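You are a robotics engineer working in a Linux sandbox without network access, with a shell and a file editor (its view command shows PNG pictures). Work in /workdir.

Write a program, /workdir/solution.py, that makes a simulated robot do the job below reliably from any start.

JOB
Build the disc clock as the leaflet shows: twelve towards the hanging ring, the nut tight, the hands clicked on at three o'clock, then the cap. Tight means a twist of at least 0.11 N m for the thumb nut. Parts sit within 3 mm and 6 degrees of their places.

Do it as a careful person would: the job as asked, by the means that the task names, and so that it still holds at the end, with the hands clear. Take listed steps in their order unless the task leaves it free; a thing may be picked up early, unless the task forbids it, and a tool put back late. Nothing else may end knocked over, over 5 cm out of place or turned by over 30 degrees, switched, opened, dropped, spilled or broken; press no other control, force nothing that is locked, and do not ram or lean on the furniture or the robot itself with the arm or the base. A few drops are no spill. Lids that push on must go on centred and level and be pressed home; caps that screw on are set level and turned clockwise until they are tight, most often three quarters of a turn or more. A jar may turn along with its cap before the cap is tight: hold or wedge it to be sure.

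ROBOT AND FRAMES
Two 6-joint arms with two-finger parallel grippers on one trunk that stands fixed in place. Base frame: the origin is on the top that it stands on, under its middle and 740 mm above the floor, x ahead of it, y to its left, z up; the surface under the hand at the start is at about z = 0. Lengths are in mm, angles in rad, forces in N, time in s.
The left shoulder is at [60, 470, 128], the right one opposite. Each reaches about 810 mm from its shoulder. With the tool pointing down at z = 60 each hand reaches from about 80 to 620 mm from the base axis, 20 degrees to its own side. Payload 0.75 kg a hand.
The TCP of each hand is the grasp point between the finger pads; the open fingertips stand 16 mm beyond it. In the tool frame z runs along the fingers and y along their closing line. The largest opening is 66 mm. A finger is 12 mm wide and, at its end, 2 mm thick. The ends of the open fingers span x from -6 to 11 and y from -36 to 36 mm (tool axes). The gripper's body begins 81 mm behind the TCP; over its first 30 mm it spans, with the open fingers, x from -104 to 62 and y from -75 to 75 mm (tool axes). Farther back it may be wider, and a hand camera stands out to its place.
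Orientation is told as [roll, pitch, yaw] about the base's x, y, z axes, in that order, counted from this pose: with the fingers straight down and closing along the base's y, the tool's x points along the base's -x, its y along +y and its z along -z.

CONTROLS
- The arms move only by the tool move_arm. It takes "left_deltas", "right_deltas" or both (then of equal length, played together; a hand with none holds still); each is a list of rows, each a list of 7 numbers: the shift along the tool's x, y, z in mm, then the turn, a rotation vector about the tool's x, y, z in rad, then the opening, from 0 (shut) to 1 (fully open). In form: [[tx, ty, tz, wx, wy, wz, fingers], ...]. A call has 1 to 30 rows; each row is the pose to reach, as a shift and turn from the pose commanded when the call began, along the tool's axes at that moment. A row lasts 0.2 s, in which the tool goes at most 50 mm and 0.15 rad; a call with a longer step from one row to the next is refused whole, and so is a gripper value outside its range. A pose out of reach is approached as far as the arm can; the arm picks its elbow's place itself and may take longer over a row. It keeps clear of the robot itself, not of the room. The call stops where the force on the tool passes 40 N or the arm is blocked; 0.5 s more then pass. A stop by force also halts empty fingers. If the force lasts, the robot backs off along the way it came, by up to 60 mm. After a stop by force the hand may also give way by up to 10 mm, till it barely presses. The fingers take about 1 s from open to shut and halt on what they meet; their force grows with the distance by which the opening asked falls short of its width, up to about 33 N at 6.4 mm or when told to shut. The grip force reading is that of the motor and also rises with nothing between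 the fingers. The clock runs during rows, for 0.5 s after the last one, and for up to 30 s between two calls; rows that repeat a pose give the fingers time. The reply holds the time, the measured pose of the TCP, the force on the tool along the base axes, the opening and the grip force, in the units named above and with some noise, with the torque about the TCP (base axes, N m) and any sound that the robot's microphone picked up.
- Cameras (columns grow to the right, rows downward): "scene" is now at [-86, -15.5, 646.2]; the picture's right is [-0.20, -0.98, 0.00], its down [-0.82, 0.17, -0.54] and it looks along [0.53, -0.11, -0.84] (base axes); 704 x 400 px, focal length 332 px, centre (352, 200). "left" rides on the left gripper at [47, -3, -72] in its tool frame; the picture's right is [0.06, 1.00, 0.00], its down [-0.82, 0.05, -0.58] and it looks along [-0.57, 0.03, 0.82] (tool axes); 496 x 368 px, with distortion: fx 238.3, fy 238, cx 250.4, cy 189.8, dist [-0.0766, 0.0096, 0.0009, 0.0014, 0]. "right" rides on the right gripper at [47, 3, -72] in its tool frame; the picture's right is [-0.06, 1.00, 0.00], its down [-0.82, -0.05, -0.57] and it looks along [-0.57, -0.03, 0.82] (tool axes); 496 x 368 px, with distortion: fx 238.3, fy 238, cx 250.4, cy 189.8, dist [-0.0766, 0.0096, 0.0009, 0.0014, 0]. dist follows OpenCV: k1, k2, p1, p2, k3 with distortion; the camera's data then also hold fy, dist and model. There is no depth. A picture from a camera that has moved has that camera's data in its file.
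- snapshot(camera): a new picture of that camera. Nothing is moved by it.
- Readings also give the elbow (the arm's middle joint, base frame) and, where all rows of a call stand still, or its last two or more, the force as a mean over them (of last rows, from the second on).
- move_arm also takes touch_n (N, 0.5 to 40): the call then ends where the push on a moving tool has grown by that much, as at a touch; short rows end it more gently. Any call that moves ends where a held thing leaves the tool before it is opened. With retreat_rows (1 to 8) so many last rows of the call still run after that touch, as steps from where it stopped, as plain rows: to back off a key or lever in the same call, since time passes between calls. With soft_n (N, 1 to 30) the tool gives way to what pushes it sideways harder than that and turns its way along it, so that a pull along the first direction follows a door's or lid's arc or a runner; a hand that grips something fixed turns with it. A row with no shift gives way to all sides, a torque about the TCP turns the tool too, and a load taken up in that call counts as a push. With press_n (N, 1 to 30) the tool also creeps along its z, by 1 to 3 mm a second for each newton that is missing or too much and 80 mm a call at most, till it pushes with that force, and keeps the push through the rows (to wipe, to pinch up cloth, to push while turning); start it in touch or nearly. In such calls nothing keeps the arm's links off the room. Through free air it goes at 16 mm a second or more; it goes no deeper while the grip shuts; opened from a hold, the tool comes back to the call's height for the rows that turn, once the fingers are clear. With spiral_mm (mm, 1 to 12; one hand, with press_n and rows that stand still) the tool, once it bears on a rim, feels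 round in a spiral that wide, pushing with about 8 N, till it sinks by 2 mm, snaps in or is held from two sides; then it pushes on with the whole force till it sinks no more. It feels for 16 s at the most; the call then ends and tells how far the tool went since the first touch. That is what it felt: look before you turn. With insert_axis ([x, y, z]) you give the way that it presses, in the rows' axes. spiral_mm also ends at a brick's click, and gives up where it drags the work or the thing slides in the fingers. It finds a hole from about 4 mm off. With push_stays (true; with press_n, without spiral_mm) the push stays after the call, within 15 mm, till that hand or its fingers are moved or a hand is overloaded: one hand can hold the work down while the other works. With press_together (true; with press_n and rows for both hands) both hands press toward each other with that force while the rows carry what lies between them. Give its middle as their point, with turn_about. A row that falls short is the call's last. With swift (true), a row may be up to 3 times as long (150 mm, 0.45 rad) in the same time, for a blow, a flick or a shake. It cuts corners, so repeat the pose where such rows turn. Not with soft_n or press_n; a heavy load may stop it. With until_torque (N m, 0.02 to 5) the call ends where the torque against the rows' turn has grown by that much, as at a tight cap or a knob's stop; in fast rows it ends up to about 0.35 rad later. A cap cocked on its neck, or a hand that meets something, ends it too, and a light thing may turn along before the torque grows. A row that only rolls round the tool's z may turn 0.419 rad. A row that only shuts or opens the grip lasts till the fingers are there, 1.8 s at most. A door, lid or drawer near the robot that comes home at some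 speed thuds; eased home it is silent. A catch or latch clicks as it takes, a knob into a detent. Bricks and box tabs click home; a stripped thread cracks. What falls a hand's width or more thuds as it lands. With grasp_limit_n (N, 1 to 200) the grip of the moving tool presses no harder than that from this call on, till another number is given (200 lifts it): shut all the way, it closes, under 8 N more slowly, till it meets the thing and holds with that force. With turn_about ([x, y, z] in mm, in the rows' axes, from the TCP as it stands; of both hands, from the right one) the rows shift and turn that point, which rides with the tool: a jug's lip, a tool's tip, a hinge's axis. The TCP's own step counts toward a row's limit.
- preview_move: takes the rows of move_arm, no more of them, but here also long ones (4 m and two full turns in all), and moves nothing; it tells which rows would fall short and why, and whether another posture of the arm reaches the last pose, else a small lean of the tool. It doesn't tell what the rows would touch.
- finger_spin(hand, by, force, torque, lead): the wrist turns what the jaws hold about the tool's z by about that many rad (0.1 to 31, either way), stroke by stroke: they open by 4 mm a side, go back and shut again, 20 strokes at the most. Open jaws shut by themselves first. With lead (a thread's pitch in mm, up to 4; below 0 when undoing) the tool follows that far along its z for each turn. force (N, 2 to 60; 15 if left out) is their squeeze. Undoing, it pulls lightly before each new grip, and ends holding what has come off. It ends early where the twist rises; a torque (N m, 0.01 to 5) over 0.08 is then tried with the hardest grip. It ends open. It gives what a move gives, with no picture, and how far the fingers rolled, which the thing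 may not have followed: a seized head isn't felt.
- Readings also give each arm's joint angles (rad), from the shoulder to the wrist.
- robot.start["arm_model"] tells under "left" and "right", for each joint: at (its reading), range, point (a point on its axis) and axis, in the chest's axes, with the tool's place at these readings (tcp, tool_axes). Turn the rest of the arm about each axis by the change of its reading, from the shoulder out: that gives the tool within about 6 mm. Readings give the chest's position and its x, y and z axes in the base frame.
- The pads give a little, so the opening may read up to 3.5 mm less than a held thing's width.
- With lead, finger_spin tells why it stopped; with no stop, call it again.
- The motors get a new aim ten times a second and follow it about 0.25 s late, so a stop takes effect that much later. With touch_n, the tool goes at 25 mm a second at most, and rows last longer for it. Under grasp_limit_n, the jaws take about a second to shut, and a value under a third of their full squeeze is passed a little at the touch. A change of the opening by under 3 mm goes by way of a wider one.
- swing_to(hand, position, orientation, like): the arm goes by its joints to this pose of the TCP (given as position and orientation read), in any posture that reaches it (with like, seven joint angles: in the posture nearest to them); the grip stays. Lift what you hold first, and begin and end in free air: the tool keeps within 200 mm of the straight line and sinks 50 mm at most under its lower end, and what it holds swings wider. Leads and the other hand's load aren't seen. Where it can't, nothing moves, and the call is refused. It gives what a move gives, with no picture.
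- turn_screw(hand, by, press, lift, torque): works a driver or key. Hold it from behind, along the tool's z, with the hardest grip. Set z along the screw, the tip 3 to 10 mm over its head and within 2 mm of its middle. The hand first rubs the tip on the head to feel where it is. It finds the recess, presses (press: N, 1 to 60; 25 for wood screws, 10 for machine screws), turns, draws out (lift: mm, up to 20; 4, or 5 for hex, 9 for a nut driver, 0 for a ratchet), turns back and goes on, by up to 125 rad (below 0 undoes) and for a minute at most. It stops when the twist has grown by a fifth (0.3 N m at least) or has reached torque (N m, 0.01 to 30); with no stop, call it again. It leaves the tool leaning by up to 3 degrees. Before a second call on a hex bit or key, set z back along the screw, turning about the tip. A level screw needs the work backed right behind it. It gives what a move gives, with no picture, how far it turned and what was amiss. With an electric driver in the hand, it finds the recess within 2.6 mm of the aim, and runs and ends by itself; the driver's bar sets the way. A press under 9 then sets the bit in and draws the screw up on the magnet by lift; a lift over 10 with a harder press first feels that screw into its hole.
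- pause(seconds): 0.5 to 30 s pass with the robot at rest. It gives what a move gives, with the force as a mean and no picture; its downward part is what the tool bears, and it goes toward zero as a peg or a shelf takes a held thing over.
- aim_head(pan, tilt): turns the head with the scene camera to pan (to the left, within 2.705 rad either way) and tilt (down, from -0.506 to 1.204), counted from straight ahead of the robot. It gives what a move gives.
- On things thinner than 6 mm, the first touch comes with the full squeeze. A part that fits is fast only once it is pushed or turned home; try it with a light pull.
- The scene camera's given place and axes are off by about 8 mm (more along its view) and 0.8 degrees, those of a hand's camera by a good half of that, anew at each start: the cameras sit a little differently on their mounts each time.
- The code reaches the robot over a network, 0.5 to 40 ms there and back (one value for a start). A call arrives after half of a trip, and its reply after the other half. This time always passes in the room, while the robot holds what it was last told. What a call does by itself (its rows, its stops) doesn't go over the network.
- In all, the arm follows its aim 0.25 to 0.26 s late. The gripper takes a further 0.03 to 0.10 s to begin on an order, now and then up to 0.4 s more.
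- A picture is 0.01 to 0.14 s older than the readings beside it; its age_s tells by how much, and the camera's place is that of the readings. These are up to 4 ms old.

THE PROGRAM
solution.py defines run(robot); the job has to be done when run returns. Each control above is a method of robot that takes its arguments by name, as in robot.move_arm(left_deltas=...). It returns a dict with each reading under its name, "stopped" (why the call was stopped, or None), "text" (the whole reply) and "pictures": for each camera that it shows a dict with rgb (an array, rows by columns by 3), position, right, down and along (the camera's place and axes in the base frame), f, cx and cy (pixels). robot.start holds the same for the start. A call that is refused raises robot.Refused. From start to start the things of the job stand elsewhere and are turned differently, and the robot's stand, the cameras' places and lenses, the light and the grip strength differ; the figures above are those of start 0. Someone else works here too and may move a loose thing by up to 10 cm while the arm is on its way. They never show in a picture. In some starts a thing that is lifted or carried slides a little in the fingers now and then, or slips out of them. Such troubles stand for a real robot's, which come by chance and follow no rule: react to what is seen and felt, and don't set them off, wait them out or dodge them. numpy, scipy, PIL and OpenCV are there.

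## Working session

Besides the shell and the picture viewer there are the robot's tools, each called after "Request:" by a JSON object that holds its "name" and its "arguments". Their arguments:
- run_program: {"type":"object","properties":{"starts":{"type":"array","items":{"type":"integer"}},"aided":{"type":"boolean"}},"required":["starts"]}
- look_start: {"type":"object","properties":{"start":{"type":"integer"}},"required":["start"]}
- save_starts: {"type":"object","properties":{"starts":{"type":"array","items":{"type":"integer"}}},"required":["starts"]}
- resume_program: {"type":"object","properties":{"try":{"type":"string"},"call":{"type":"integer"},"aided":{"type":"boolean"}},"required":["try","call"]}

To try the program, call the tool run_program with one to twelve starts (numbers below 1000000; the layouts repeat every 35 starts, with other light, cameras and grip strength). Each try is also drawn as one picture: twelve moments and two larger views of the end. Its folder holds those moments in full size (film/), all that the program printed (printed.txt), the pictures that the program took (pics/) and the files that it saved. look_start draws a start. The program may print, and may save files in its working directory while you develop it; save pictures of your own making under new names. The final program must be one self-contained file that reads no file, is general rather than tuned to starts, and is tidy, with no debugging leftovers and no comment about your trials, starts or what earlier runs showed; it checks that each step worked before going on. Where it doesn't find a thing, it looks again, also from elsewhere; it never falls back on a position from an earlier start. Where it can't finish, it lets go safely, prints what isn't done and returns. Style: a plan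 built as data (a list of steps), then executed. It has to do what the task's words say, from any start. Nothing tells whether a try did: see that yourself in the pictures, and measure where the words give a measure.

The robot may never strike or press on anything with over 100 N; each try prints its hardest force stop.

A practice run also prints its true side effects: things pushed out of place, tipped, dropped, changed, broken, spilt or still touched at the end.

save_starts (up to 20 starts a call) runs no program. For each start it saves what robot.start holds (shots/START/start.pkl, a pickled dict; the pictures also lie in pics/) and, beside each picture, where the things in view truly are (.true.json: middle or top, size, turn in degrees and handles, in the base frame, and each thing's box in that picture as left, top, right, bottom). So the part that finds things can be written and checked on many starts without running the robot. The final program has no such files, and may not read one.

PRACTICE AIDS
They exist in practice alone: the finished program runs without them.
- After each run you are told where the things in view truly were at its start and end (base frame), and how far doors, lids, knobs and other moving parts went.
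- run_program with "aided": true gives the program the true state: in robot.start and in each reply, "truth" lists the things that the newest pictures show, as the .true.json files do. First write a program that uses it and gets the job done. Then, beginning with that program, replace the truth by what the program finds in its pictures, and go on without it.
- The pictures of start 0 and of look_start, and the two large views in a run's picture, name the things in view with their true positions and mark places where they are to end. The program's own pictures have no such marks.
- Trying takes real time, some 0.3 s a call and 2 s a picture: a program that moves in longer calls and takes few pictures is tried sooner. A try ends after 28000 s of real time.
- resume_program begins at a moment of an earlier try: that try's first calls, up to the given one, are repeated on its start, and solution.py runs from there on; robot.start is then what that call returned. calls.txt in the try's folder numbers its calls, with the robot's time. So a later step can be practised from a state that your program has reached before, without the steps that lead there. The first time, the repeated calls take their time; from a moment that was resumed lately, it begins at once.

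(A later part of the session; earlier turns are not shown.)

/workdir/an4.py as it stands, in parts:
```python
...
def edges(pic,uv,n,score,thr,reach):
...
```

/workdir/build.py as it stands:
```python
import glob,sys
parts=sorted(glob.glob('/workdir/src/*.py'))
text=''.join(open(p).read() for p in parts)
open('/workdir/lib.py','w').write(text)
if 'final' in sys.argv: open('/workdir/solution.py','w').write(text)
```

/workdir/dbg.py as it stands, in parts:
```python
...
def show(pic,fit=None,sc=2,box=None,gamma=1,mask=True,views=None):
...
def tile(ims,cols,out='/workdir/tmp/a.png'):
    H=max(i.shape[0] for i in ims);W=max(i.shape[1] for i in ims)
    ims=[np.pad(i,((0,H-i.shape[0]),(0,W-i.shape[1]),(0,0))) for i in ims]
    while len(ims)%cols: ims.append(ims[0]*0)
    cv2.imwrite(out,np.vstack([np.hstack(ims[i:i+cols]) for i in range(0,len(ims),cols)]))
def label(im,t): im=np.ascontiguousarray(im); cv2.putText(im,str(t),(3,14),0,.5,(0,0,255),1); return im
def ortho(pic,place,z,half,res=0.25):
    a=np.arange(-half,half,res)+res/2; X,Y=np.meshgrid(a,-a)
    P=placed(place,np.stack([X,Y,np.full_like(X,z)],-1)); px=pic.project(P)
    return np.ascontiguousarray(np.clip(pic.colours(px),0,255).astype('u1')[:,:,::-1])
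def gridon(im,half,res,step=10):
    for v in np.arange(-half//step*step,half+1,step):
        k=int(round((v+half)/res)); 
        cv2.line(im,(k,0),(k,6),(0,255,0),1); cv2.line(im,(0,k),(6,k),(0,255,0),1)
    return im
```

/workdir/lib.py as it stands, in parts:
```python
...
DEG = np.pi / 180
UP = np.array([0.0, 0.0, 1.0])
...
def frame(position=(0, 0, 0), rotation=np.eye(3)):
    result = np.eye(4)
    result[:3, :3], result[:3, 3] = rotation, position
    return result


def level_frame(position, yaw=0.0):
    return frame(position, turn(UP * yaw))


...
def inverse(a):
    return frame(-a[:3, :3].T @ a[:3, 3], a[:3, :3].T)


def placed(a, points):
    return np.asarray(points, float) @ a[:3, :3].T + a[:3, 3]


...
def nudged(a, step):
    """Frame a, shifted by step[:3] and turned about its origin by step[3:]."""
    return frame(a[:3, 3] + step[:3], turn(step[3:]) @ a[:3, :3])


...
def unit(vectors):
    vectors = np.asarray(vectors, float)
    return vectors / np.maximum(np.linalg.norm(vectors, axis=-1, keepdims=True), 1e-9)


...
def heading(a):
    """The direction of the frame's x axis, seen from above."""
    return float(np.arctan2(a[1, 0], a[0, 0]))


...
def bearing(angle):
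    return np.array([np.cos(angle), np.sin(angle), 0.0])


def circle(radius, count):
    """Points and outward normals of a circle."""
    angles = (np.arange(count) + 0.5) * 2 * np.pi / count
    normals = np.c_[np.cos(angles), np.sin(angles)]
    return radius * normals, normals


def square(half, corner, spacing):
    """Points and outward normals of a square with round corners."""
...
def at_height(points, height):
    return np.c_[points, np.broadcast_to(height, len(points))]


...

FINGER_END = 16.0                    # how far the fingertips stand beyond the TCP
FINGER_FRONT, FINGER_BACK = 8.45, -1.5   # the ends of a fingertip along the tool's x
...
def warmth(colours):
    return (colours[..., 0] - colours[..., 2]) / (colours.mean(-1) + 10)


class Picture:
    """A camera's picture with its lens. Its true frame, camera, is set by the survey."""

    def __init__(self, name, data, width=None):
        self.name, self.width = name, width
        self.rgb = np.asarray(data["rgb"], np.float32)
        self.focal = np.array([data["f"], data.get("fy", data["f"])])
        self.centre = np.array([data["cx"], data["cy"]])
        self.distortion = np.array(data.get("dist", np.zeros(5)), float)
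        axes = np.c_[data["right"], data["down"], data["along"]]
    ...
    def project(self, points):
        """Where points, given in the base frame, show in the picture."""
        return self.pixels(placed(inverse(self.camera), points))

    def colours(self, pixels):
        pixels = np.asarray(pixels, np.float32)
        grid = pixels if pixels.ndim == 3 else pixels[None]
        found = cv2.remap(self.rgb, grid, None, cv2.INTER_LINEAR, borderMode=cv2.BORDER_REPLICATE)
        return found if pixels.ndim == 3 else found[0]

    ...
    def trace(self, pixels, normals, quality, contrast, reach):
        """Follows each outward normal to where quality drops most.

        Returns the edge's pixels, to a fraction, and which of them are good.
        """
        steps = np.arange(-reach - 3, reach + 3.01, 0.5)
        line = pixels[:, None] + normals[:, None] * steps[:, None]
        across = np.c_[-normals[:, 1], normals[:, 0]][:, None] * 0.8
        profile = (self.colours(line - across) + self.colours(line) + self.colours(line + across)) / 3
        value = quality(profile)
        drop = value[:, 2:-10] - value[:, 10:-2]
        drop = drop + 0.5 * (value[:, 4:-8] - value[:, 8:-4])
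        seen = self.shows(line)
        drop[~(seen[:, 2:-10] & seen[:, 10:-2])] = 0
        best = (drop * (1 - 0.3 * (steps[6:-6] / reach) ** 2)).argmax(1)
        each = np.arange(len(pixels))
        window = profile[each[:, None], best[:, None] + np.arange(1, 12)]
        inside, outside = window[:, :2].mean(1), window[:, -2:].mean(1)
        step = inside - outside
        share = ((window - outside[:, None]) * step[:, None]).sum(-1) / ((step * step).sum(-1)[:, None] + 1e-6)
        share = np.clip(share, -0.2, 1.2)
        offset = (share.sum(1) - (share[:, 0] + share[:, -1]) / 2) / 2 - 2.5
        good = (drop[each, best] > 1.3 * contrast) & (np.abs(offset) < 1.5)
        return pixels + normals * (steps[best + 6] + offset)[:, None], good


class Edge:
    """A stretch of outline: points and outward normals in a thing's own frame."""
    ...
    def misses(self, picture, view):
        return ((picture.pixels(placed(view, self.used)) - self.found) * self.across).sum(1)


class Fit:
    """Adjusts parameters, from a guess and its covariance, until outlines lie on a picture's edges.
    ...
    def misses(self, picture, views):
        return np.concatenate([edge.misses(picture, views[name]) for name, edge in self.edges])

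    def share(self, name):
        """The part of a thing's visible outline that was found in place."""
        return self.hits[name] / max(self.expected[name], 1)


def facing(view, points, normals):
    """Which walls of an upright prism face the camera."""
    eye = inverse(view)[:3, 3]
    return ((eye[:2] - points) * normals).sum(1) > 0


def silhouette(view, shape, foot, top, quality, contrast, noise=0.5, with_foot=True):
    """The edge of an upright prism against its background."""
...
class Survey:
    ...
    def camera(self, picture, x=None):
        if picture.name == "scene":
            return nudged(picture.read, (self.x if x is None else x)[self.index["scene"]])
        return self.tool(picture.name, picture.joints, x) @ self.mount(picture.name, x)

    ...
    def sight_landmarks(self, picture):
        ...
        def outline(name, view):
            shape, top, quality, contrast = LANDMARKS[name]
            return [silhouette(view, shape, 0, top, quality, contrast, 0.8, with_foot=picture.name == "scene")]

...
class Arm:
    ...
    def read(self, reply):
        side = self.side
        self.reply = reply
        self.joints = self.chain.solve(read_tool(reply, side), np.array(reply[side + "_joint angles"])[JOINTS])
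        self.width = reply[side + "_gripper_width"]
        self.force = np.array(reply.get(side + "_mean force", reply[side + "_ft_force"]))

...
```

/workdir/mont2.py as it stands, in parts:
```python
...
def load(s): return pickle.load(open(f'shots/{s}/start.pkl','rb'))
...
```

View /workdir/tmp/a.png

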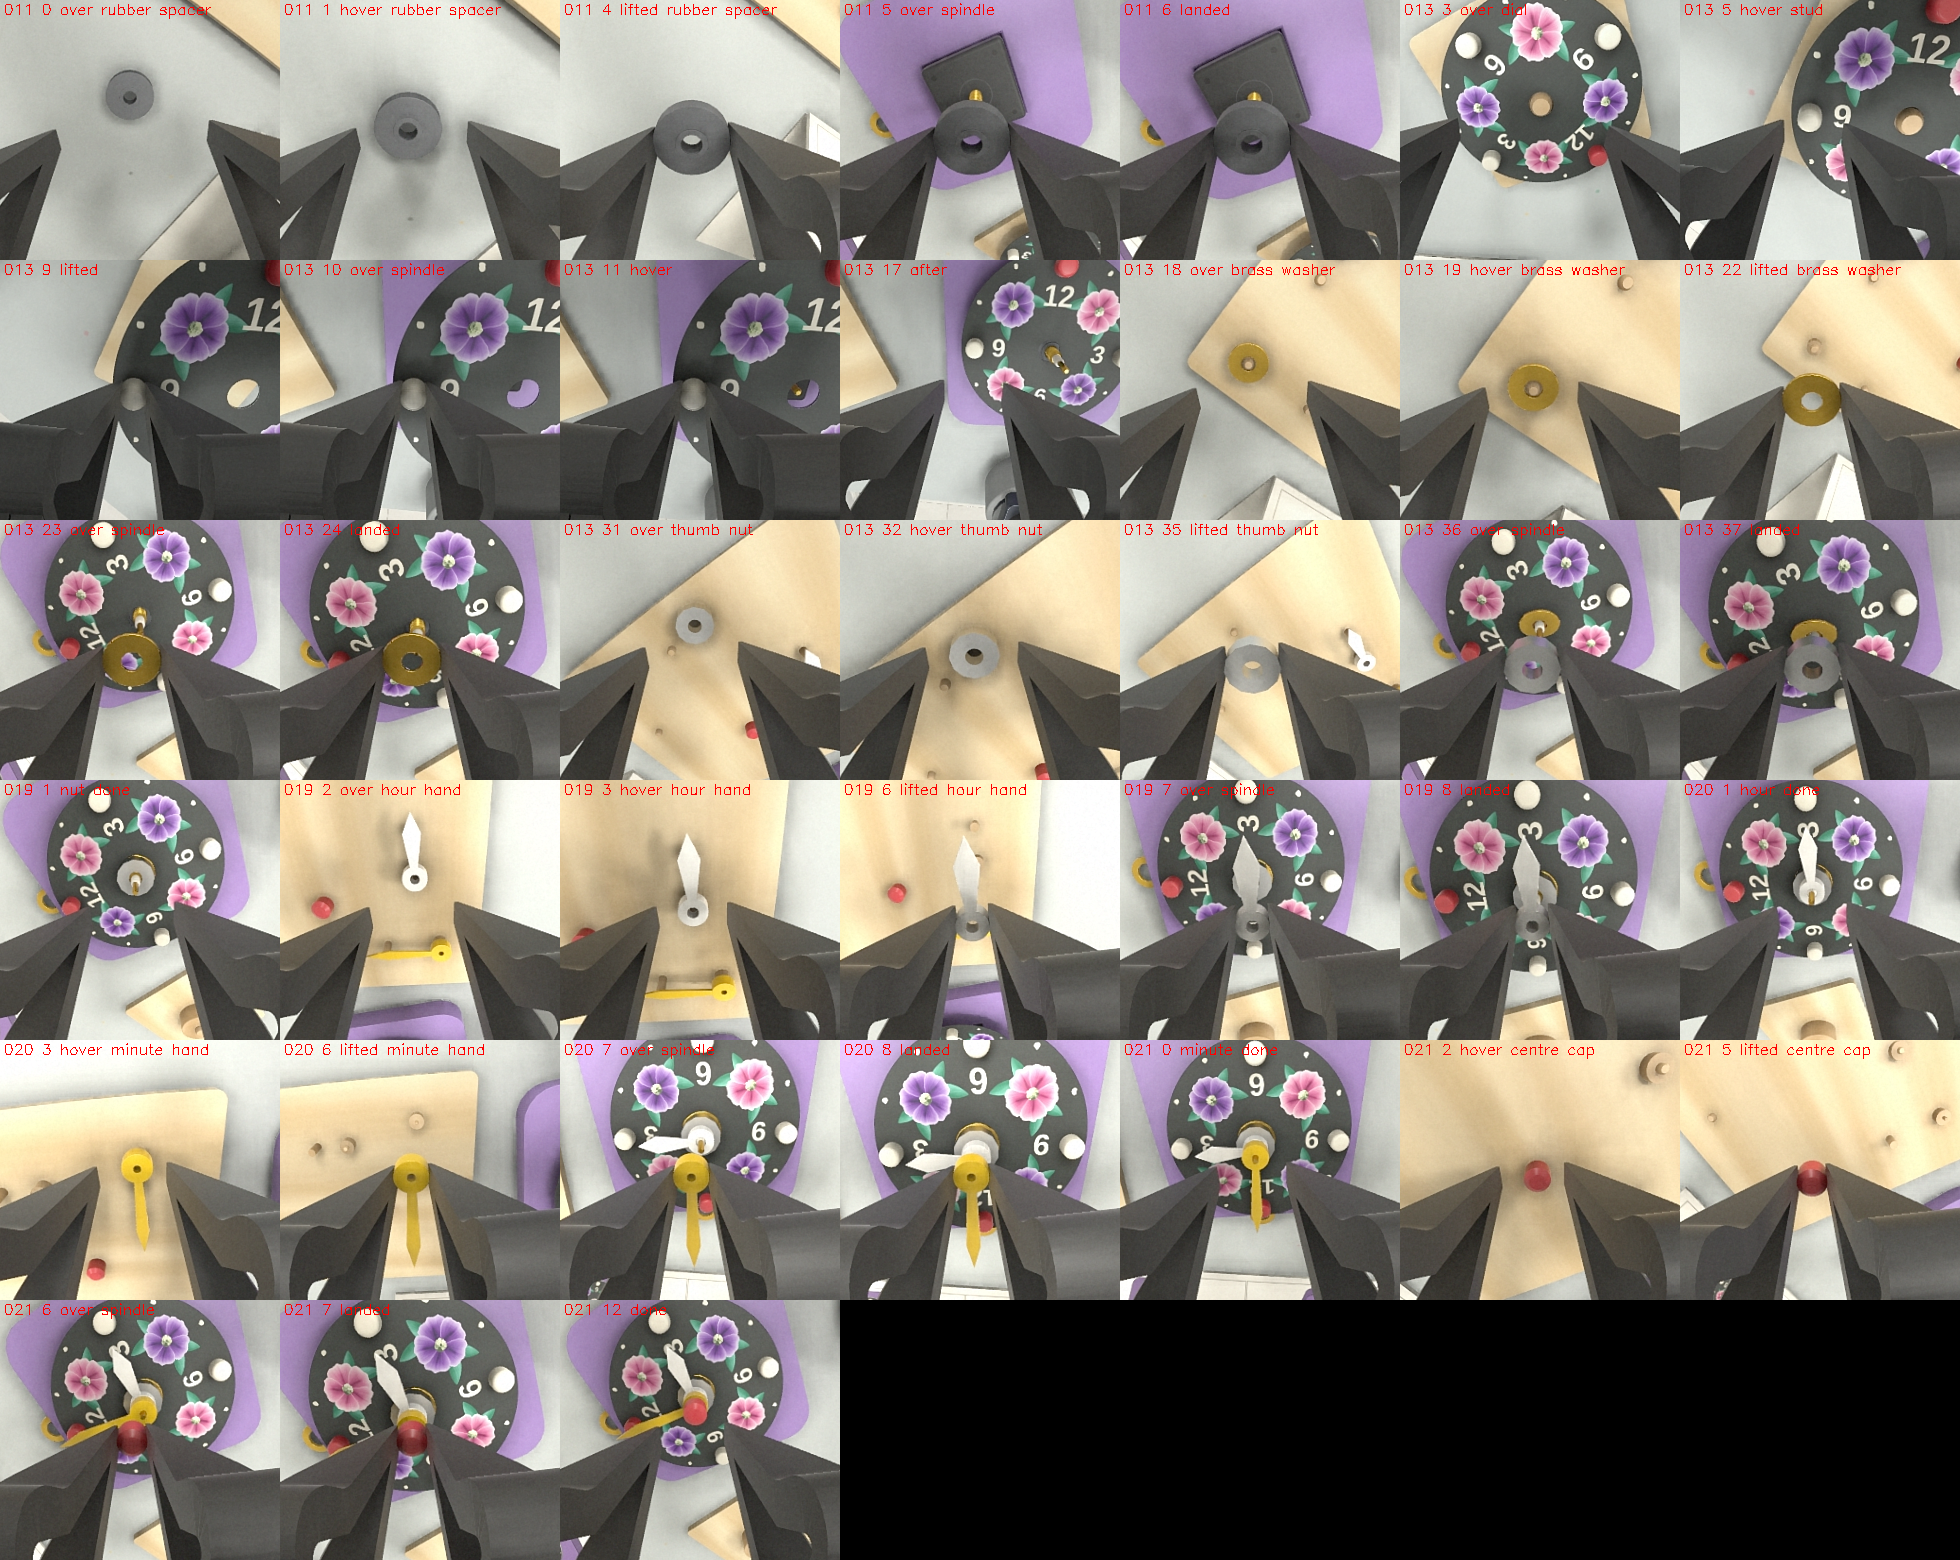

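```bash
cd /workdir
python3 - <<'E'
import re
p='/workdir/src/b_picture.py'; s=open(p).read()
s=s.replace('''class Picture:
''','''def coolness(colours):
    return -warmth(colours)


def yellowness(colours):
    return (colours[..., 1] - colours[..., 2]) / (colours.mean(-1) + 25)


def redness(colours):
    return (colours[..., 0] - colours[..., 1] - np.abs(colours[..., 1] - colours[..., 2])) / (colours.mean(-1) + 25)


class Picture:
''',1)
s=s.replace('''        """Follows each outward normal to where quality drops most.

        Returns the edge's pixels, to a fraction, and which of them are good.
        """''','''        """Follows each outward normal to where quality drops most or, with none, the colour changes most.

        Returns the edge's pixels, to a fraction, and which of them are good.
        """''')
s=s.replace('''        value = quality(profile)
        drop = value[:, 2:-10] - value[:, 10:-2]
        drop = drop + 0.5 * (value[:, 4:-8] - value[:, 8:-4])
''','''        value = quality(profile) if quality else np.log(profile + 20)
        drop = value[:, 2:-10] - value[:, 10:-2]
        drop = drop + 0.5 * (value[:, 4:-8] - value[:, 8:-4])
        if not quality:
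            drop = np.linalg.norm(drop, axis=-1)
''')
s=s.replace("window = profile[each[:, None], best[:, None] + np.arange(1, 12)]","window = 255 * (profile[each[:, None], best[:, None] + np.arange(1, 12)] / 255) ** GAMMA")
s=s.replace("FINGER_END = 16.0 ","GAMMA = 1.0\nFINGER_END = 16.0 ")
i=s.index('def facing(')
s=s[:i]+'''class Wall:
    """An upright wall round a shape. Its edge is seen at height near where it faces the camera, else at far."""

    def __init__(self, shape, near, far, quality=None, contrast=0.2, noise=0.6):
        (self.points, self.normals), self.near, self.far = shape, near, far
        self.manner = quality, contrast, noise

    def facing(self, eye):
        return ((eye[..., None, :2] - self.points) * self.normals).sum(-1) > 0

    def edge(self, view):
        near = self.facing(inverse(view)[:3, 3])
        use = ~near if self.near is None else np.ones_like(near)
        heights = np.where(near, self.near or 0.0, self.far)
        return Edge(at_height(self.points, heights)[use], at_height(self.normals, 0)[use], *self.manner)


class Post:
    """The two flanks of a thin upright cylinder."""

    def __init__(self, radius, foot, top):
        self.radius, self.heights = radius, np.arange(foot, top, 1.0)

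    def edge(self, view):
        flank = np.cross(UP, unit(inverse(view)[:3, 3] * [1, 1, 0]))
        normals = np.repeat([flank, -flank], len(self.heights), axis=0)
        points = self.radius * normals + np.tile(self.heights, 2)[:, None] * UP
        return Edge(points, normals, None, 0.2, 0.6, tangents=np.tile(UP, (len(points), 1)))
'''
open(p,'w').write(s)
p='/workdir/src/c_survey.py'; s=open(p).read()
s=s.replace("return [silhouette(view, shape, 0, top, quality, contrast, 0.8, with_foot=picture.name == \"scene\")]","return [Wall(shape, 0 if picture.name == \"scene\" else None, top, quality, contrast, 0.8).edge(view)]")
open(p,'w').write(s)
p='/workdir/src/a_geometry.py'; s=open(p).read()
s=s.replace('''def circle(radius, count):
    """Points and outward normals of a circle."""
    angles = (np.arange(count) + 0.5) * 2 * np.pi / count
    normals = np.c_[np.cos(angles), np.sin(angles)]
    return radius * normals, normals
''','''def circle(radius, count, centre=(0, 0), gap=0.0):
    """Points and outward normals of a circle, less a gap of that angle to each side of the x axis."""
    angles = gap + (np.arange(count) + 0.5) * 2 * (np.pi - gap) / count
    normals = np.c_[np.cos(angles), np.sin(angles)]
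    return centre + radius * normals, normals


def blade(along, half_widths):
    """Points and outward normals of both sides of a shape that lies along the x axis."""
    x = np.arange(along[0] + 1.5, along[-1] - 2.5, 1.5)
    y = np.interp(x, along, half_widths)
    normals = unit(np.c_[-np.gradient(y, x), np.ones_like(x)])
    return np.r_[np.c_[x, y], np.c_[x, -y]], np.r_[normals, normals * [1, -1]]
''')
open(p,'w').write(s)
E
cat > src/e_parts.py <<'E'


# ---------------------------------------------------------------- the parts

class Part:
    def __init__(self, name, features, **k):
        self.name, self.features = name, features
        self.__dict__.update(k)

    def outline(self, view):
        return [feature.edge(view) for feature in self.features]


def hole(radius, height):
    return Wall(circle(radius, int(8 + 4 * radius)), height, height)


SPINDLE = [Post(4.0, 22, 38), Post(2.75, 41, 48), Post(1.6, 51, 60)]
MOVEMENT = Part("clock movement", [Wall(square(28, 3, 3), 0, 16)] + SPINDLE, height=16)
SPACER = Part("rubber spacer", [Wall(circle(16, 48), 0, 8), hole(4.45, 9)], height=9)
DIAL = Part("painted dial", [Wall(circle(60, 100), 0, 1.2), hole(7.5, 1.2)] + [
    Wall(circle(5.3, 16, 50 * bearing(k * np.pi / 2)[:2]), 1.2, 10.5) for k in range(4)], height=11)
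WASHER = Part("brass washer", [Wall(circle(12.5, 40), 0, 2), hole(4.4, 2)], height=2)
NUT = Part("thumb nut", [Wall(circle(11.75, 40), 9.3, 9.3), hole(4.25, 9.3)], height=9.3)
HOUR = Part("hour hand", [Wall(circle(7.5, 28, gap=0.5), 0, 8), Wall(blade([7.5, 25, 36], [2.4, 5, 0]), 7, 8), hole(2.9, 8)], height=8)
MINUTE = Part("minute hand", [Wall(circle(7.5, 28, gap=0.5), 0, 8), Wall(blade([7.5, 38, 55], [2.3, 3.6, 0]), 7, 8), hole(1.9, 8)], height=8)
CAP = Part("centre cap", [Wall(circle(6.5, 32), 0, 10.3)], height=11.5)
PARTS = [MOVEMENT, SPACER, DIAL, WASHER, NUT, HOUR, MINUTE, CAP]


def fit_part(picture, eye, part, guess, doubt, reaches):
    """Fits a part's frame, given like the camera's frame eye, from a guess with so much doubt."""
    room = inverse(eye)
    covariance = np.diag(np.square(doubt)) if np.ndim(doubt) == 1 else doubt
    fit = Fit(picture, lambda x: {part.name: room @ nudged(guess, x)}, lambda name, view: part.outline(view),
              np.zeros(6), covariance, reaches)
    fit.frame = nudged(guess, fit.x)
    return fit
E
python3 build.py
cat > t3.py <<'E'
import sys
from dbg import *
import lib
lib.GAMMA=float(sys.argv[1])
P={p.name:p for p in PARTS}
def tframe(t,z=None):
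    n=t['name']; a=np.radians(t['yaw']); c=np.array(t['centre'],float); c[2]=t['foot_top_z'][0] if z is None else z
    if n=='hour hand': c-=14.5*bearing(a)
    if n=='minute hand': a+=np.pi/2; c-=23.5*bearing(a)
    if n=='painted dial': a+=np.pi/2
    return level_frame(c,a)
if __name__=='__main__':
  ims=[]
  for r,idx,n,z in [('010_start8',[4,5,6],'clock movement',9),('010_start20',[4,5,6],'clock movement',0),('011_start8',[0,1,2],'rubber spacer',0),('013_start8',[3,4,5],'painted dial',30),('013_start8',[18,19,20],'brass washer',17),('013_start8',[31,32,33],'thumb nut',9),('019_start8',[2,3,4],'hour hand',17),('020_start8',[2,3,4],'minute hand',17),('021_start8',[1,2,3],'centre cap',9)]:
    pics,calls=pickle.load(open(f'runs/{r}/log.pkl','rb'))
    for i in idx:
        p=pics[i]; g=tframe(p.truth[n],z)
        f=fit_part(p,p.camera,P[n],g,[3,3,8,.15,.15,.1],(6,4,2,2))
        f2=fit_part(p,p.camera,P[n],g,[3,3,.01,.001,.001,.1],(6,4,2,2))
        v=inverse(p.camera)@f2.frame
        print(n[-8:],i,f.x[:3],f.x[3:]/DEG,'sd',np.sqrt(np.diag(f.covariance))[2:5]/[1,DEG,DEG],round(f.share(n),2),'|',f2.x[:2],round(f2.share(n),2),np.array([np.median(e.misses(p,v)) if len(e.used) else 9 for _,e in f2.edges][:4]))
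        c=p.project(f.frame[:3,3]); h=40 if n not in('clock movement','painted dial') else 110
        ims.append(show(p,f,110/h,(c[0]-h,c[1]-h,c[0]+h,c[1]+h),mask=False))
  tile(ims,9)
E
python3 t3.py 1; echo; python3 t3.py 2.2
```

```text
movement 4 [ 0.68  2.12 -4.15] [ 6.44 -2.81  0.22] sd [0.44 0.8  0.5 ] 0.7 | [0.37 1.3 ] 0.66 [ 0.73 -0.19 -0.4  -0.51]
movement 5 [ 0.1   0.98 -2.01] [-0.26  0.07 -0.06] sd [0.15 0.46 0.22] 0.96 | [-0.02  0.74] 0.61 [ 1.16  0.21 -0.05 -0.36]
movement 6 [ 0.17  1.57 -1.91] [-0.31  0.21  0.01] sd [0.15 0.36 0.2 ] 0.92 | [0.11 1.22] 0.54 [ 1.38 -0.22  0.43 -0.5 ]
movement 4 [-2.87 -1.75 -3.89] [-2.56  6.82 -0.42] sd [0.46 0.42 1.61] 0.68 | [-4.25 -1.37] 0.74 [ 0.5   0.02 -0.64 -1.05]
movement 5 [-2.25 -0.69 -2.23] [0.52 4.54 0.28] sd [0.26 0.22 0.87] 0.68 | [-2.09 -0.98] 0.61 [ 0.3   0.07 -0.27 -0.13]
movement 6 [-2.19 -1.08  0.03] [-0.58  8.26  0.81] sd [0.35 0.18 0.7 ] 0.62 | [-1.33 -0.52] 0.58 [ 0.13  0.28 -0.47 -0.19]
r spacer 0 [-0.4  -1.34  0.34] [-1.24 -0.95  0.  ] sd [0.65 1.5  1.51] 1.0 | [-0.43 -1.15] 1.0 [-0.13  0.17]
r spacer 1 [ 0.23 -0.82  0.36] [ 1.05 -1.6  -0.  ] sd [0.41 1.21 1.06] 0.89 | [ 0.18 -0.88] 0.84 [-0.16  0.2 ]
r spacer 2 [ 0.2  -0.67 -0.38] [ 0.72 -0.87  0.  ] sd [0.36 1.09 0.85] 0.75 | [ 0.02 -0.82] 0.68 [0.02 0.13]
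ted dial 3 [-0.09  2.35 -1.39] [-0.3  -0.36 -0.03] sd [0.12 0.25 0.21] 0.79 | [-0.71  2.29] 0.56 [ 1.14  1.29 -0.17 -0.38]
ted dial 4 [-0.01  2.06 -1.63] [0.18 0.03 0.  ] sd [0.13 0.19 0.23] 0.87 | [-0.52  2.29] 0.54 [ 0.9   0.41 -0.31 -0.38]
ted dial 5 [ 0.11  1.81 -1.34] [0.12 0.05 0.  ] sd [0.11 0.18 0.19] 0.76 | [-0.43  1.91] 0.47 [ 1.02  0.58 -0.25 -0.53]
s washer 18 [ 1.1   0.92 -2.81] [-1.21  6.44  0.  ] sd [1.46 2.66 2.6 ] 0.6 | [-0.12 -0.02] 0.58 [0.48 2.42]
s washer 19 [ 1.37  1.47 -2.56] [-3.13  6.24 -0.  ] sd [1.05 1.93 1.68] 0.74 | [-0.37  0.21] 0.58 [0.45 1.88]
s washer 20 [ 0.96  0.89 -1.34] [-3.59  6.31  0.02] sd [0.67 1.57 1.27] 0.74 | [-0.33 -0.12] 0.55 [0.7  0.34]
humb nut 31 [-0.06  0.47 -0.61] [-0.78 -0.28  0.  ] sd [1.26 2.29 2.13] 1.0 | [-0.24  0.4 ] 1.0 [0.11 0.13]
humb nut 32 [-0.29 -0.04  0.34] [-1.18  0.11  0.  ] sd [0.83 1.68 1.45] 0.95 | [-0.17  0.27] 0.95 [-0.04  0.1 ]
humb nut 33 [-0.31  0.32  0.03] [-0.94  0.3   0.  ] sd [0.67 1.27 1.22] 0.95 | [-0.25  0.49] 0.95 [0.08 0.05]
our hand 2 [-0.03  0.43 -0.52] [2.5  0.49 0.09] sd [0.83 2.14 1.81] 1.0 | [ 0.03 -0.05] 0.98 [ 0.17 -0.01  0.23]
our hand 3 [-0.1   0.54 -0.67] [ 1.22 -0.41  0.15] sd [0.53 1.43 1.39] 0.99 | [-0.17  0.11] 0.99 [0.21 0.12 0.24]
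our hand 4 [ 0.02  0.44 -0.5 ] [ 1.19 -0.22 -0.01] sd [0.44 1.27 1.69] 0.98 | [-0.03  0.05] 0.98 [0.28 0.14 0.17]
ute hand 2 [-0.26  0.13 -2.73] [-0.9  -1.83  0.1 ] sd [1.03 1.54 1.1 ] 1.0 | [-1.24  0.3 ] 1.0 [0.24 0.24 0.36]
ute hand 3 [-0.48  0.24 -1.68] [-0.25 -1.21  0.  ] sd [0.66 1.4  0.73] 1.0 | [-1.25  0.35] 1.0 [0.25 0.3  0.29]
ute hand 4 [-0.39  0.32 -1.73] [ 0.49 -1.04  0.05] sd [0.54 1.4  0.59] 1.0 | [-1.33  0.34] 0.99 [0.33 0.3  0.27]
ntre cap 1 [ 0.32  1.8  -2.11] [ 2.72 -1.87  0.  ] sd [3.17 2.8  2.14] 1.0 | [-0.15  0.98] 0.97 [0.44]
ntre cap 2 [ 0.67  2.25 -2.06] [ 5.61 -3.69 -0.  ] sd [1.96 3.19 2.21] 1.0 | [0.08 1.34] 0.53 [0.65]
ntre cap 3 [ 0.4   2.02 -1.17] [ 5.73 -2.3   0.  ] sd [1.54 3.22 2.37] 0.81 | [0.12 1.35] 0.56 [0.63]

movement 4 [ 0.05  1.27 -2.7 ] [ 2.85 -0.73 -0.09] sd [0.4  1.11 0.54] 0.86 | [0.15 0.98] 0.76 [ 0.73 -0.11 -0.35 -0.32]
movement 5 [ 0.06  0.94 -1.78] [-0.36  0.15 -0.05] sd [0.15 0.47 0.24] 0.94 | [-0.02  0.71] 0.61 [ 1.01  0.52  0.19 -0.58]
movement 6 [ 0.17  1.53 -1.76] [-0.36  0.13  0.04] sd [0.15 0.36 0.19] 0.89 | [0.07 1.2 ] 0.53 [ 1.37  0.    0.35 -0.77]
movement 4 [-3.03 -1.8  -3.08] [-3.04  6.69 -0.42] sd [0.46 0.45 1.42] 0.64 | [-4.09 -1.25] 0.8 [ 0.26  0.19 -0.29 -0.6 ]
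movement 5 [-2.37 -0.69 -1.96] [0.34 5.08 0.47] sd [0.27 0.2  0.85] 0.66 | [-2.14 -0.86] 0.79 [ 0.29  0.38 -0.25 -0.03]
movement 6 [-1.58 -0.09 -1.3 ] [0.59 4.09 0.74] sd [0.17 0.13 0.48] 0.6 | [-1.38 -0.36] 0.65 [ 0.22  0.38 -0.39 -1.12]
r spacer 0 [-0.52 -1.37  0.77] [-1.09 -1.11 -0.  ] sd [0.67 1.47 1.44] 1.0 | [-0.45 -1.13] 1.0 [-0.2   0.09]
r spacer 1 [ 0.18 -0.91  0.54] [ 0.55 -2.08 -0.  ] sd [0.4  1.16 1.08] 0.93 | [ 0.11 -0.87] 0.84 [-0.22  0.07]
r spacer 2 [ 0.14 -0.73 -0.23] [ 0.53 -1.19 -0.  ] sd [0.37 1.08 0.86] 0.79 | [-0.04 -0.84] 0.73 [-0.02 -0.04]
ted dial 3 [-0.17  2.35 -1.27] [-0.28 -0.55 -0.05] sd [0.13 0.25 0.22] 0.77 | [-0.74  2.29] 0.56 [ 1.05  1.52  0.16 -0.1 ]
ted dial 4 [ 0.    2.13 -1.48] [0.06 0.12 0.02] sd [0.13 0.2  0.24] 0.86 | [-0.44  2.4 ] 0.56 [ 0.91  0.41 -0.08 -0.16]
ted dial 5 [ 0.13  1.87 -1.19] [0.   0.16 0.02] sd [0.11 0.19 0.2 ] 0.79 | [-0.39  1.98] 0.46 [ 1.02  0.42 -0.03 -0.37]
s washer 18 [ 1.02  0.76 -1.8 ] [-1.15  8.59 -0.  ] sd [1.57 2.89 2.58] 0.58 | [-0.04  0.03] 0.57 [0.32 2.81]
s washer 19 [ 1.51  1.49 -2.41] [-4.14  6.12 -0.  ] sd [0.95 1.64 1.54] 0.69 | [-0.24  0.22] 0.58 [0.1  1.87]
s washer 20 [ 1.29  1.14 -1.78] [-2.79  5.85 -0.01] sd [0.9  1.61 1.37] 0.58 | [-0.28 -0.06] 0.54 [0.61 0.32]
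humb nut 31 [ 0.06  0.58 -1.03] [-0.72 -0.49  0.  ] sd [1.27 2.31 2.12] 1.0 | [-0.25  0.4 ] 1.0 [0.19 0.  ]
humb nut 32 [-0.32  0.1   0.22] [-0.46  0.49 -0.  ] sd [0.84 1.66 1.48] 0.95 | [-0.18  0.26] 0.95 [ 0.01 -0.07]
humb nut 33 [-0.25  0.42 -0.12] [-0.56  0.1  -0.  ] sd [0.71 1.39 1.29] 0.95 | [-0.27  0.45] 0.95 [ 0.18 -0.16]
our hand 2 [-0.12  0.75 -1.08] [3.51 1.2  0.17] sd [0.84 2.09 1.89] 0.99 | [ 0.01 -0.06] 0.96 [ 0.27  0.1  -0.04]
our hand 3 [-0.09  0.7  -0.91] [ 1.36 -0.51  0.15] sd [0.54 1.44 1.39] 0.99 | [-0.18  0.16] 0.99 [0.31 0.21 0.02]
our hand 4 [ 0.12  0.71 -0.81] [ 2.01 -0.83 -0.01] sd [0.43 1.25 1.61] 0.99 | [-0.04  0.06] 0.98 [ 0.33  0.23 -0.02]
ute hand 2 [-0.21  0.02 -2.93] [-1.47 -1.76  0.18] sd [1.13 1.57 1.09] 1.0 | [-1.42  0.31] 1.0 [0.22 0.25 0.13]
ute hand 3 [-0.54  0.2  -1.52] [-0.27 -1.31  0.09] sd [0.69 1.39 0.74] 1.0 | [-1.31  0.33] 1.0 [0.2  0.27 0.03]
ute hand 4 [-0.6   0.19 -1.43] [-0.31 -0.97  0.05] sd [0.57 1.44 0.6 ] 0.99 | [-1.41  0.33] 0.98 [0.27 0.23 0.07]
ntre cap 1 [ 0.28  1.73 -2.37] [ 1.52 -1.76  0.  ] sd [3.31 3.04 2.24] 0.97 | [-0.28  1.01] 0.97 [0.35]
ntre cap 2 [ 0.5   1.97 -1.58] [ 4.49 -3.09  0.01] sd [2.33 3.97 2.31] 1.0 | [-0.07  1.24] 0.62 [0.45]
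ntre cap 3 [ 0.32  1.75 -0.64] [ 5.89 -3.   -0.  ] sd [2.02 3.64 2.85] 0.84 | [0.12 1.25] 0.69 [0.44]
```

View /workdir/tmp/a.png

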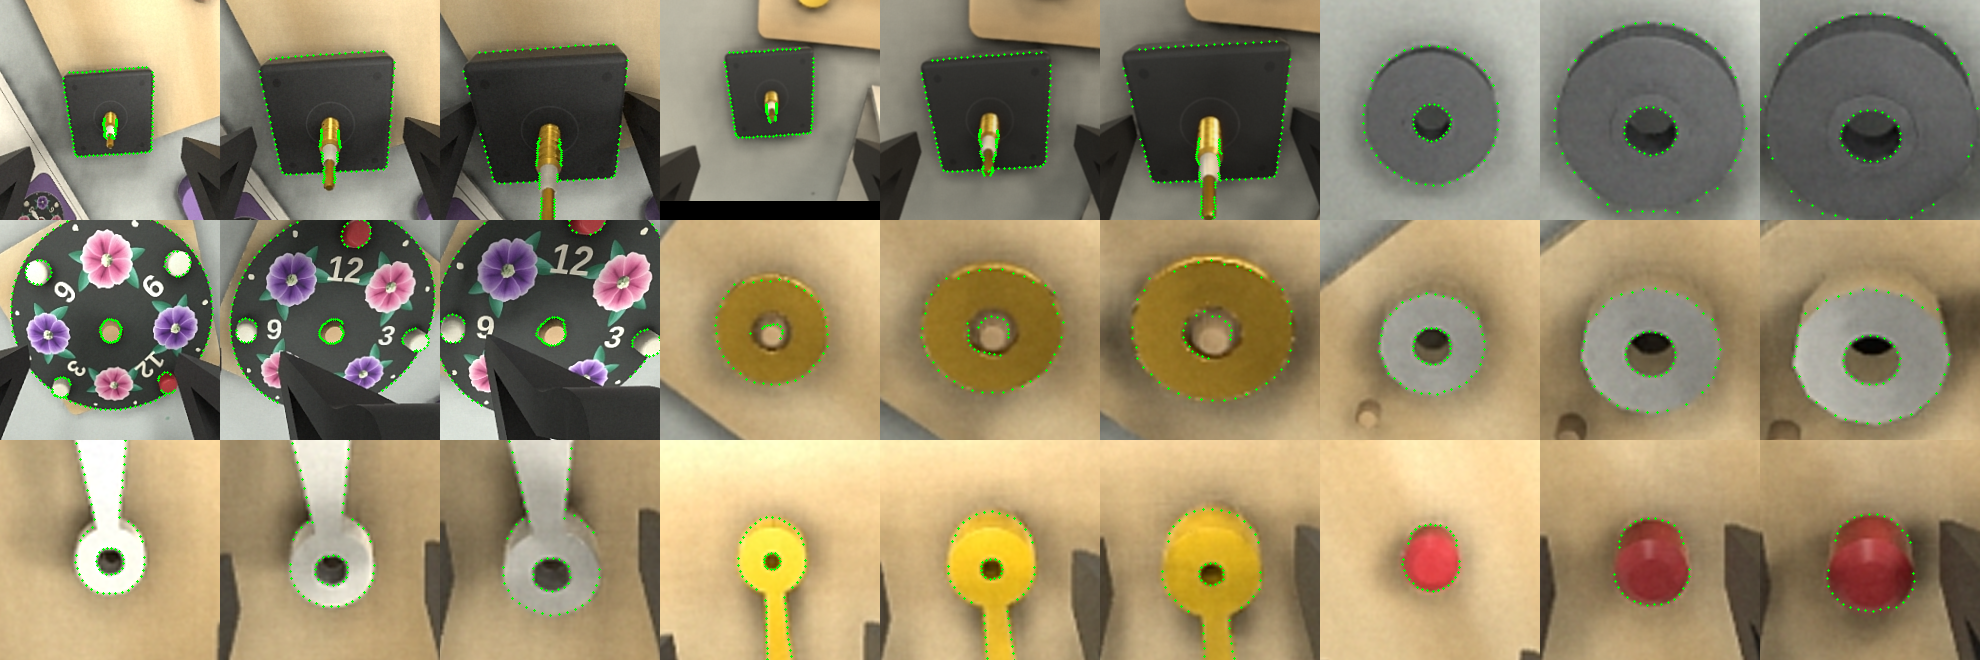

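```bash
cd /workdir && cat > t4.py <<'E'
import sys; sys.argv=['',sys.argv[1] if len(sys.argv)>1 else 1]
from t3 import *
from scipy.optimize import least_squares
def cal(n,sets,fi=0,z0=None):
    data=[]
    for r,idx,z in sets:
        pics,calls=pickle.load(open(f'runs/{r}/log.pkl','rb'))
        for i in idx:
            p=pics[i]; g=tframe(p.truth[n],z); part=Part(n,[P[n].features[fi]])
            f=fit_part(p,p.camera,part,g,[3,3,3,.01,.01,.1],(6,4,2,2)); e=f.edges[0][1]
            k=[np.argmin(np.linalg.norm(e.points-u,axis=1)) for u in e.used]; W=part.features[0]
            near=W.facing(placed(inverse(f.frame),p.camera[:3,3]))[k]
            data.append((p,level_frame([*f.frame[:2,3],z],heading(f.frame)),e,e.normals[k],near,r))
    def res(v):
        out=[]
        for j,(p,g,e,nm,near,r) in enumerate(data):
            G=nudged(g,np.r_[v[3+3*j:5+3*j],0,0,0,v[5+3*j]])
            pts=e.used+v[0]*nm+np.where(near,v[1],v[2])[:,None]*UP
            out.append(((p.project(placed(G,pts))-e.found)*e.across).sum(1))
            if j and data[j-1][5]==r: out.append(3*(G[:2,3]-last[:2,3]))
            last=G
        return np.concatenate(out+[v[5::3]*10,v[:3]*.3])
    s=least_squares(res,np.zeros(3+3*len(data)),loss='cauchy',f_scale=.4)
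    print(n,'dr,dnear,dfar',s.x[:3],'med',np.median(abs(s.fun)).round(2),np.array([d[1][:2,3]+s.x[3+3*j:5+3*j]-tframe(d[0].truth[n])[:2,3] for j,d in enumerate(data)]).ravel())
cal('clock movement',[('010_start8',[4,5,6],9),('010_start20',[4,5,6],0)])
cal('clock movement',[('011_start8',[13],12)])
cal('rubber spacer',[('011_start8',[0,1,2],0)])
cal('painted dial',[('013_start8',[0,3,4,5,6],30)])
cal('brass washer',[('013_start8',[18,19,20],17)])
cal('thumb nut',[('013_start8',[31,32,33],9)])
cal('hour hand',[('019_start8',[2,3,4],17)])
cal('minute hand',[('020_start8',[2,3,4],17)])
cal('centre cap',[('021_start8',[1,2,3],9)])
pics,_=pickle.load(open('runs/013_start8/log.pkl','rb')); print(pics[3].truth['painted dial'],pics[3].truth['clock movement'])
E
python3 t4.py 1; python3 t4.py 2.2
```

```text
clock movement dr,dnear,dfar [-0.27  1.98 -0.86] med 0.17 [-0.14  0.46 -0.19  0.28 -0.2   0.61 -3.55 -1.18 -2.69 -0.8  -2.01 -0.07]
clock movement dr,dnear,dfar [ 0.77  0.58 -2.16] med 0.11 [0.85 0.48]
rubber spacer dr,dnear,dfar [0.1  1.33 0.38] med 0.17 [-0.52 -1.27  0.02 -0.97 -0.19 -0.98]
painted dial dr,dnear,dfar [ 0.43  0.23 -1.37] med 0.1 [ 1.55  2.56  0.02  2.28 -0.03  2.27  0.1   1.86  0.21  1.83]
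brass washer dr,dnear,dfar [-0.13  2.55 -0.7 ] med 0.2 [0.12 0.24 0.09 0.46 0.08 0.3 ]
thumb nut dr,dnear,dfar [-0.01  0.3   0.04] med 0.17 [-0.29  0.29 -0.28  0.2  -0.31  0.36]
hour hand dr,dnear,dfar [-0.08  0.51 -0.07] med 0.11 [-0.03  0.07 -0.16  0.1  -0.03  0.01]
minute hand dr,dnear,dfar [-0.14 -0.12 -0.11] med 0.08 [-1.26  0.3  -1.29  0.34 -1.32  0.36]
centre cap dr,dnear,dfar [-0.08  0.33 -1.32] med 0.11 [-0.06  1.21 -0.01  1.17  0.01  1.18]
{'name': 'painted dial', 'centre': [139.0, 235.0, 35.0], 'size': [120.0, 120.0, 11.0], 'yaw': -38.0, 'tilt': 0, 'foot_top_z': [30.0, 41.0]} {'name': 'clock movement', 'centre': [171.0, 32.0, 43.0], 'size': [56.0, 56.0, 61.0], 'yaw': -83.0, 'tilt': 0, 'foot_top_z': [12.0, 73.0]}
clock movement dr,dnear,dfar [-0.12  1.49 -1.16] med 0.18 [-0.1   0.56 -0.11  0.46 -0.1   0.84 -3.48 -1.18 -2.5  -0.74 -1.83 -0.03]
clock movement dr,dnear,dfar [ 0.87  0.77 -2.07] med 0.11 [0.87 0.5 ]
rubber spacer dr,dnear,dfar [0.15 1.17 0.26] med 0.16 [-0.49 -1.25  0.07 -0.96 -0.12 -0.95]
painted dial dr,dnear,dfar [ 0.49  0.13 -1.29] med 0.09 [ 1.57  2.57  0.03  2.29 -0.03  2.29  0.08  1.89  0.18  1.88]
brass washer dr,dnear,dfar [-0.1   0.89 -0.7 ] med 0.18 [0.33 0.36 0.23 0.46 0.17 0.38]
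thumb nut dr,dnear,dfar [-0.06  0.36  0.16] med 0.18 [-0.31  0.26 -0.3   0.19 -0.35  0.32]
hour hand dr,dnear,dfar [-0.12  0.6   0.04] med 0.11 [-0.04  0.01 -0.17  0.05 -0.03 -0.04]
minute hand dr,dnear,dfar [-0.1   0.41 -0.01] med 0.11 [-1.43  0.28 -1.43  0.3  -1.47  0.33]
centre cap dr,dnear,dfar [-0.08  0.28 -0.97] med 0.12 [-0.13  1.14 -0.08  1.11 -0.04  1.12]
{'name': 'painted dial', 'centre': [139.0, 235.0, 35.0], 'size': [120.0, 120.0, 11.0], 'yaw': -38.0, 'tilt': 0, 'foot_top_z': [30.0, 41.0]} {'name': 'clock movement', 'centre': [171.0, 32.0, 43.0], 'size': [56.0, 56.0, 61.0], 'yaw': -83.0, 'tilt': 0, 'foot_top_z': [12.0, 73.0]}
```

```bash
cd /workdir && ls runs/021_start8 runs/021_start8/film shots/18 shots/18/pics; python3 - <<'E'
import cv2,glob,numpy as np
fs=sorted(glob.glob('runs/021_start8/film/*'))
print(cv2.imread(fs[0]).shape)
ims=[cv2.imread(f) for f in (fs[3],fs[8])]
cv2.imwrite('tmp/a.png',np.hstack(ims))
E
```

```text
runs/021_start8:
a.pkl
b.pkl
calls.txt
film
film.png
log.pkl
m.pkl
pics
printed.txt
solution.py

runs/021_start8/film:
00_383s.png
01_383s.png
02_405s.png
03_405s.png
04_405s.png
05_428s.png
06_428s.png
07_453s.png
08_453s.png
09_453s.png
10_475s.png
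11_475s.png

shots/18:
pics
start.pkl

shots/18/pics:
000_left.json
000_left.png
000_left.true.json
000_right.json
000_right.png
000_right.true.json
000_scene.json
000_scene.png
000_scene.true.json
(400, 640, 3)
```

View /workdir/tmp/a.png

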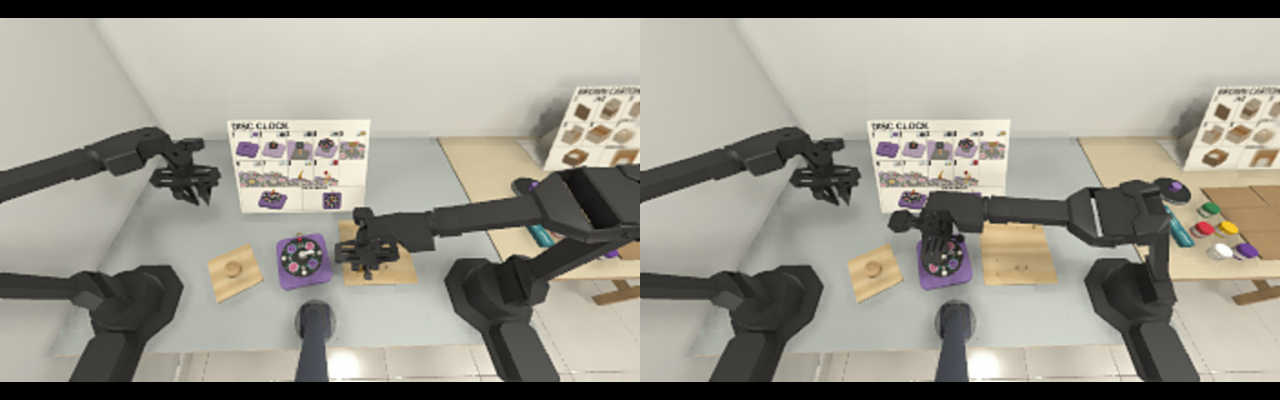

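```bash
cd /workdir && python3 - <<'E'
from dbg import *
ims=[]
for s in (18,23,12,6,26,4):
    st=pickle.load(open(f'shots/{s}/start.pkl','rb')); p=Picture('scene',st['pictures']['scene']); c=p.project(np.array([200,-80,0.]))
    ims.append(label(show(p,None,1.8,(c[0]-180,c[1]-130,c[0]+180,c[1]+130),mask=False),s))
tile(ims,3)
E
```

```text
(no output)
```

View /workdir/tmp/a.png

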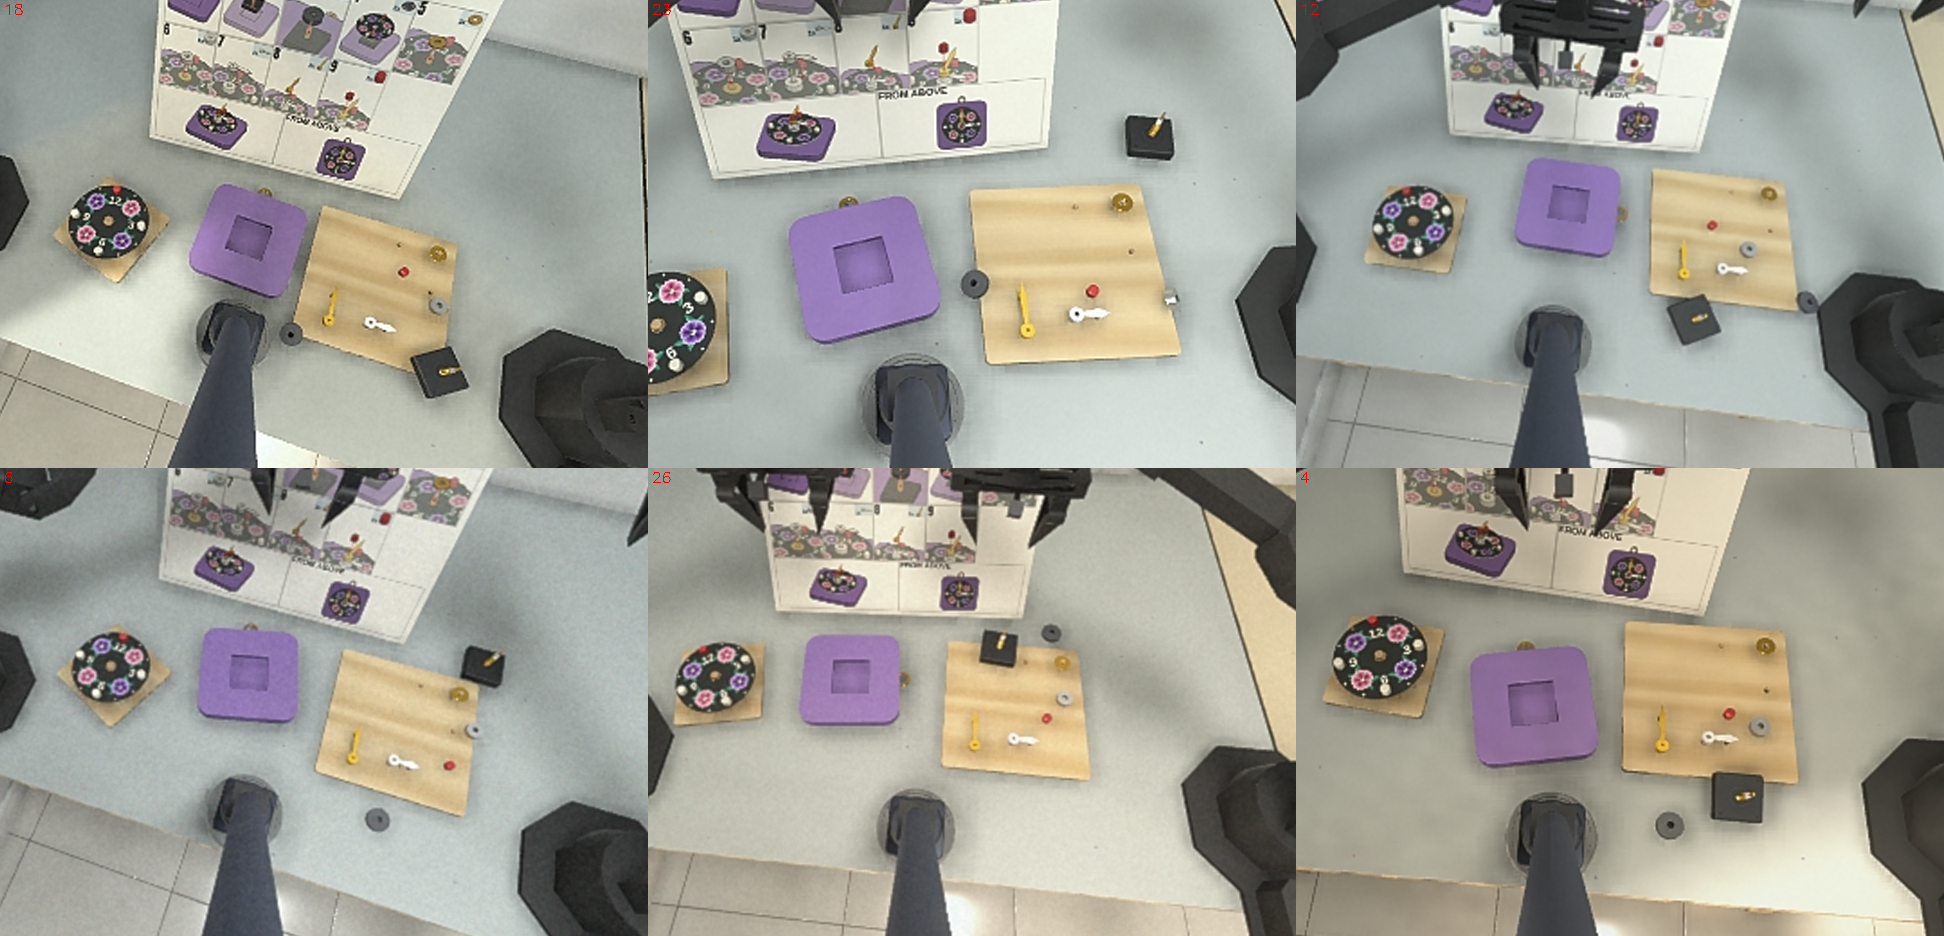

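```bash
cd /workdir && python3 - <<'E'
from dbg import *
ims=[]
for r,i in (('010_start8',3),('010_start8',13),('010_start8',9),('010_start20',3),('010_start20',2),('010_start3',3),('010_start3',2),('013_start8',18-1)):
    pics,_=pickle.load(open(f'runs/{r}/log.pkl','rb')); p=pics[i]
    ims.append(label(gridon(ortho(p,p.plaque@frame([80,0,0]),10,25,.2),25,.2,5),f'{placed(inverse(p.plaque),p.camera[:3,3]).round()}'))
tile(ims,4)
E
```

```text
(no output)
```

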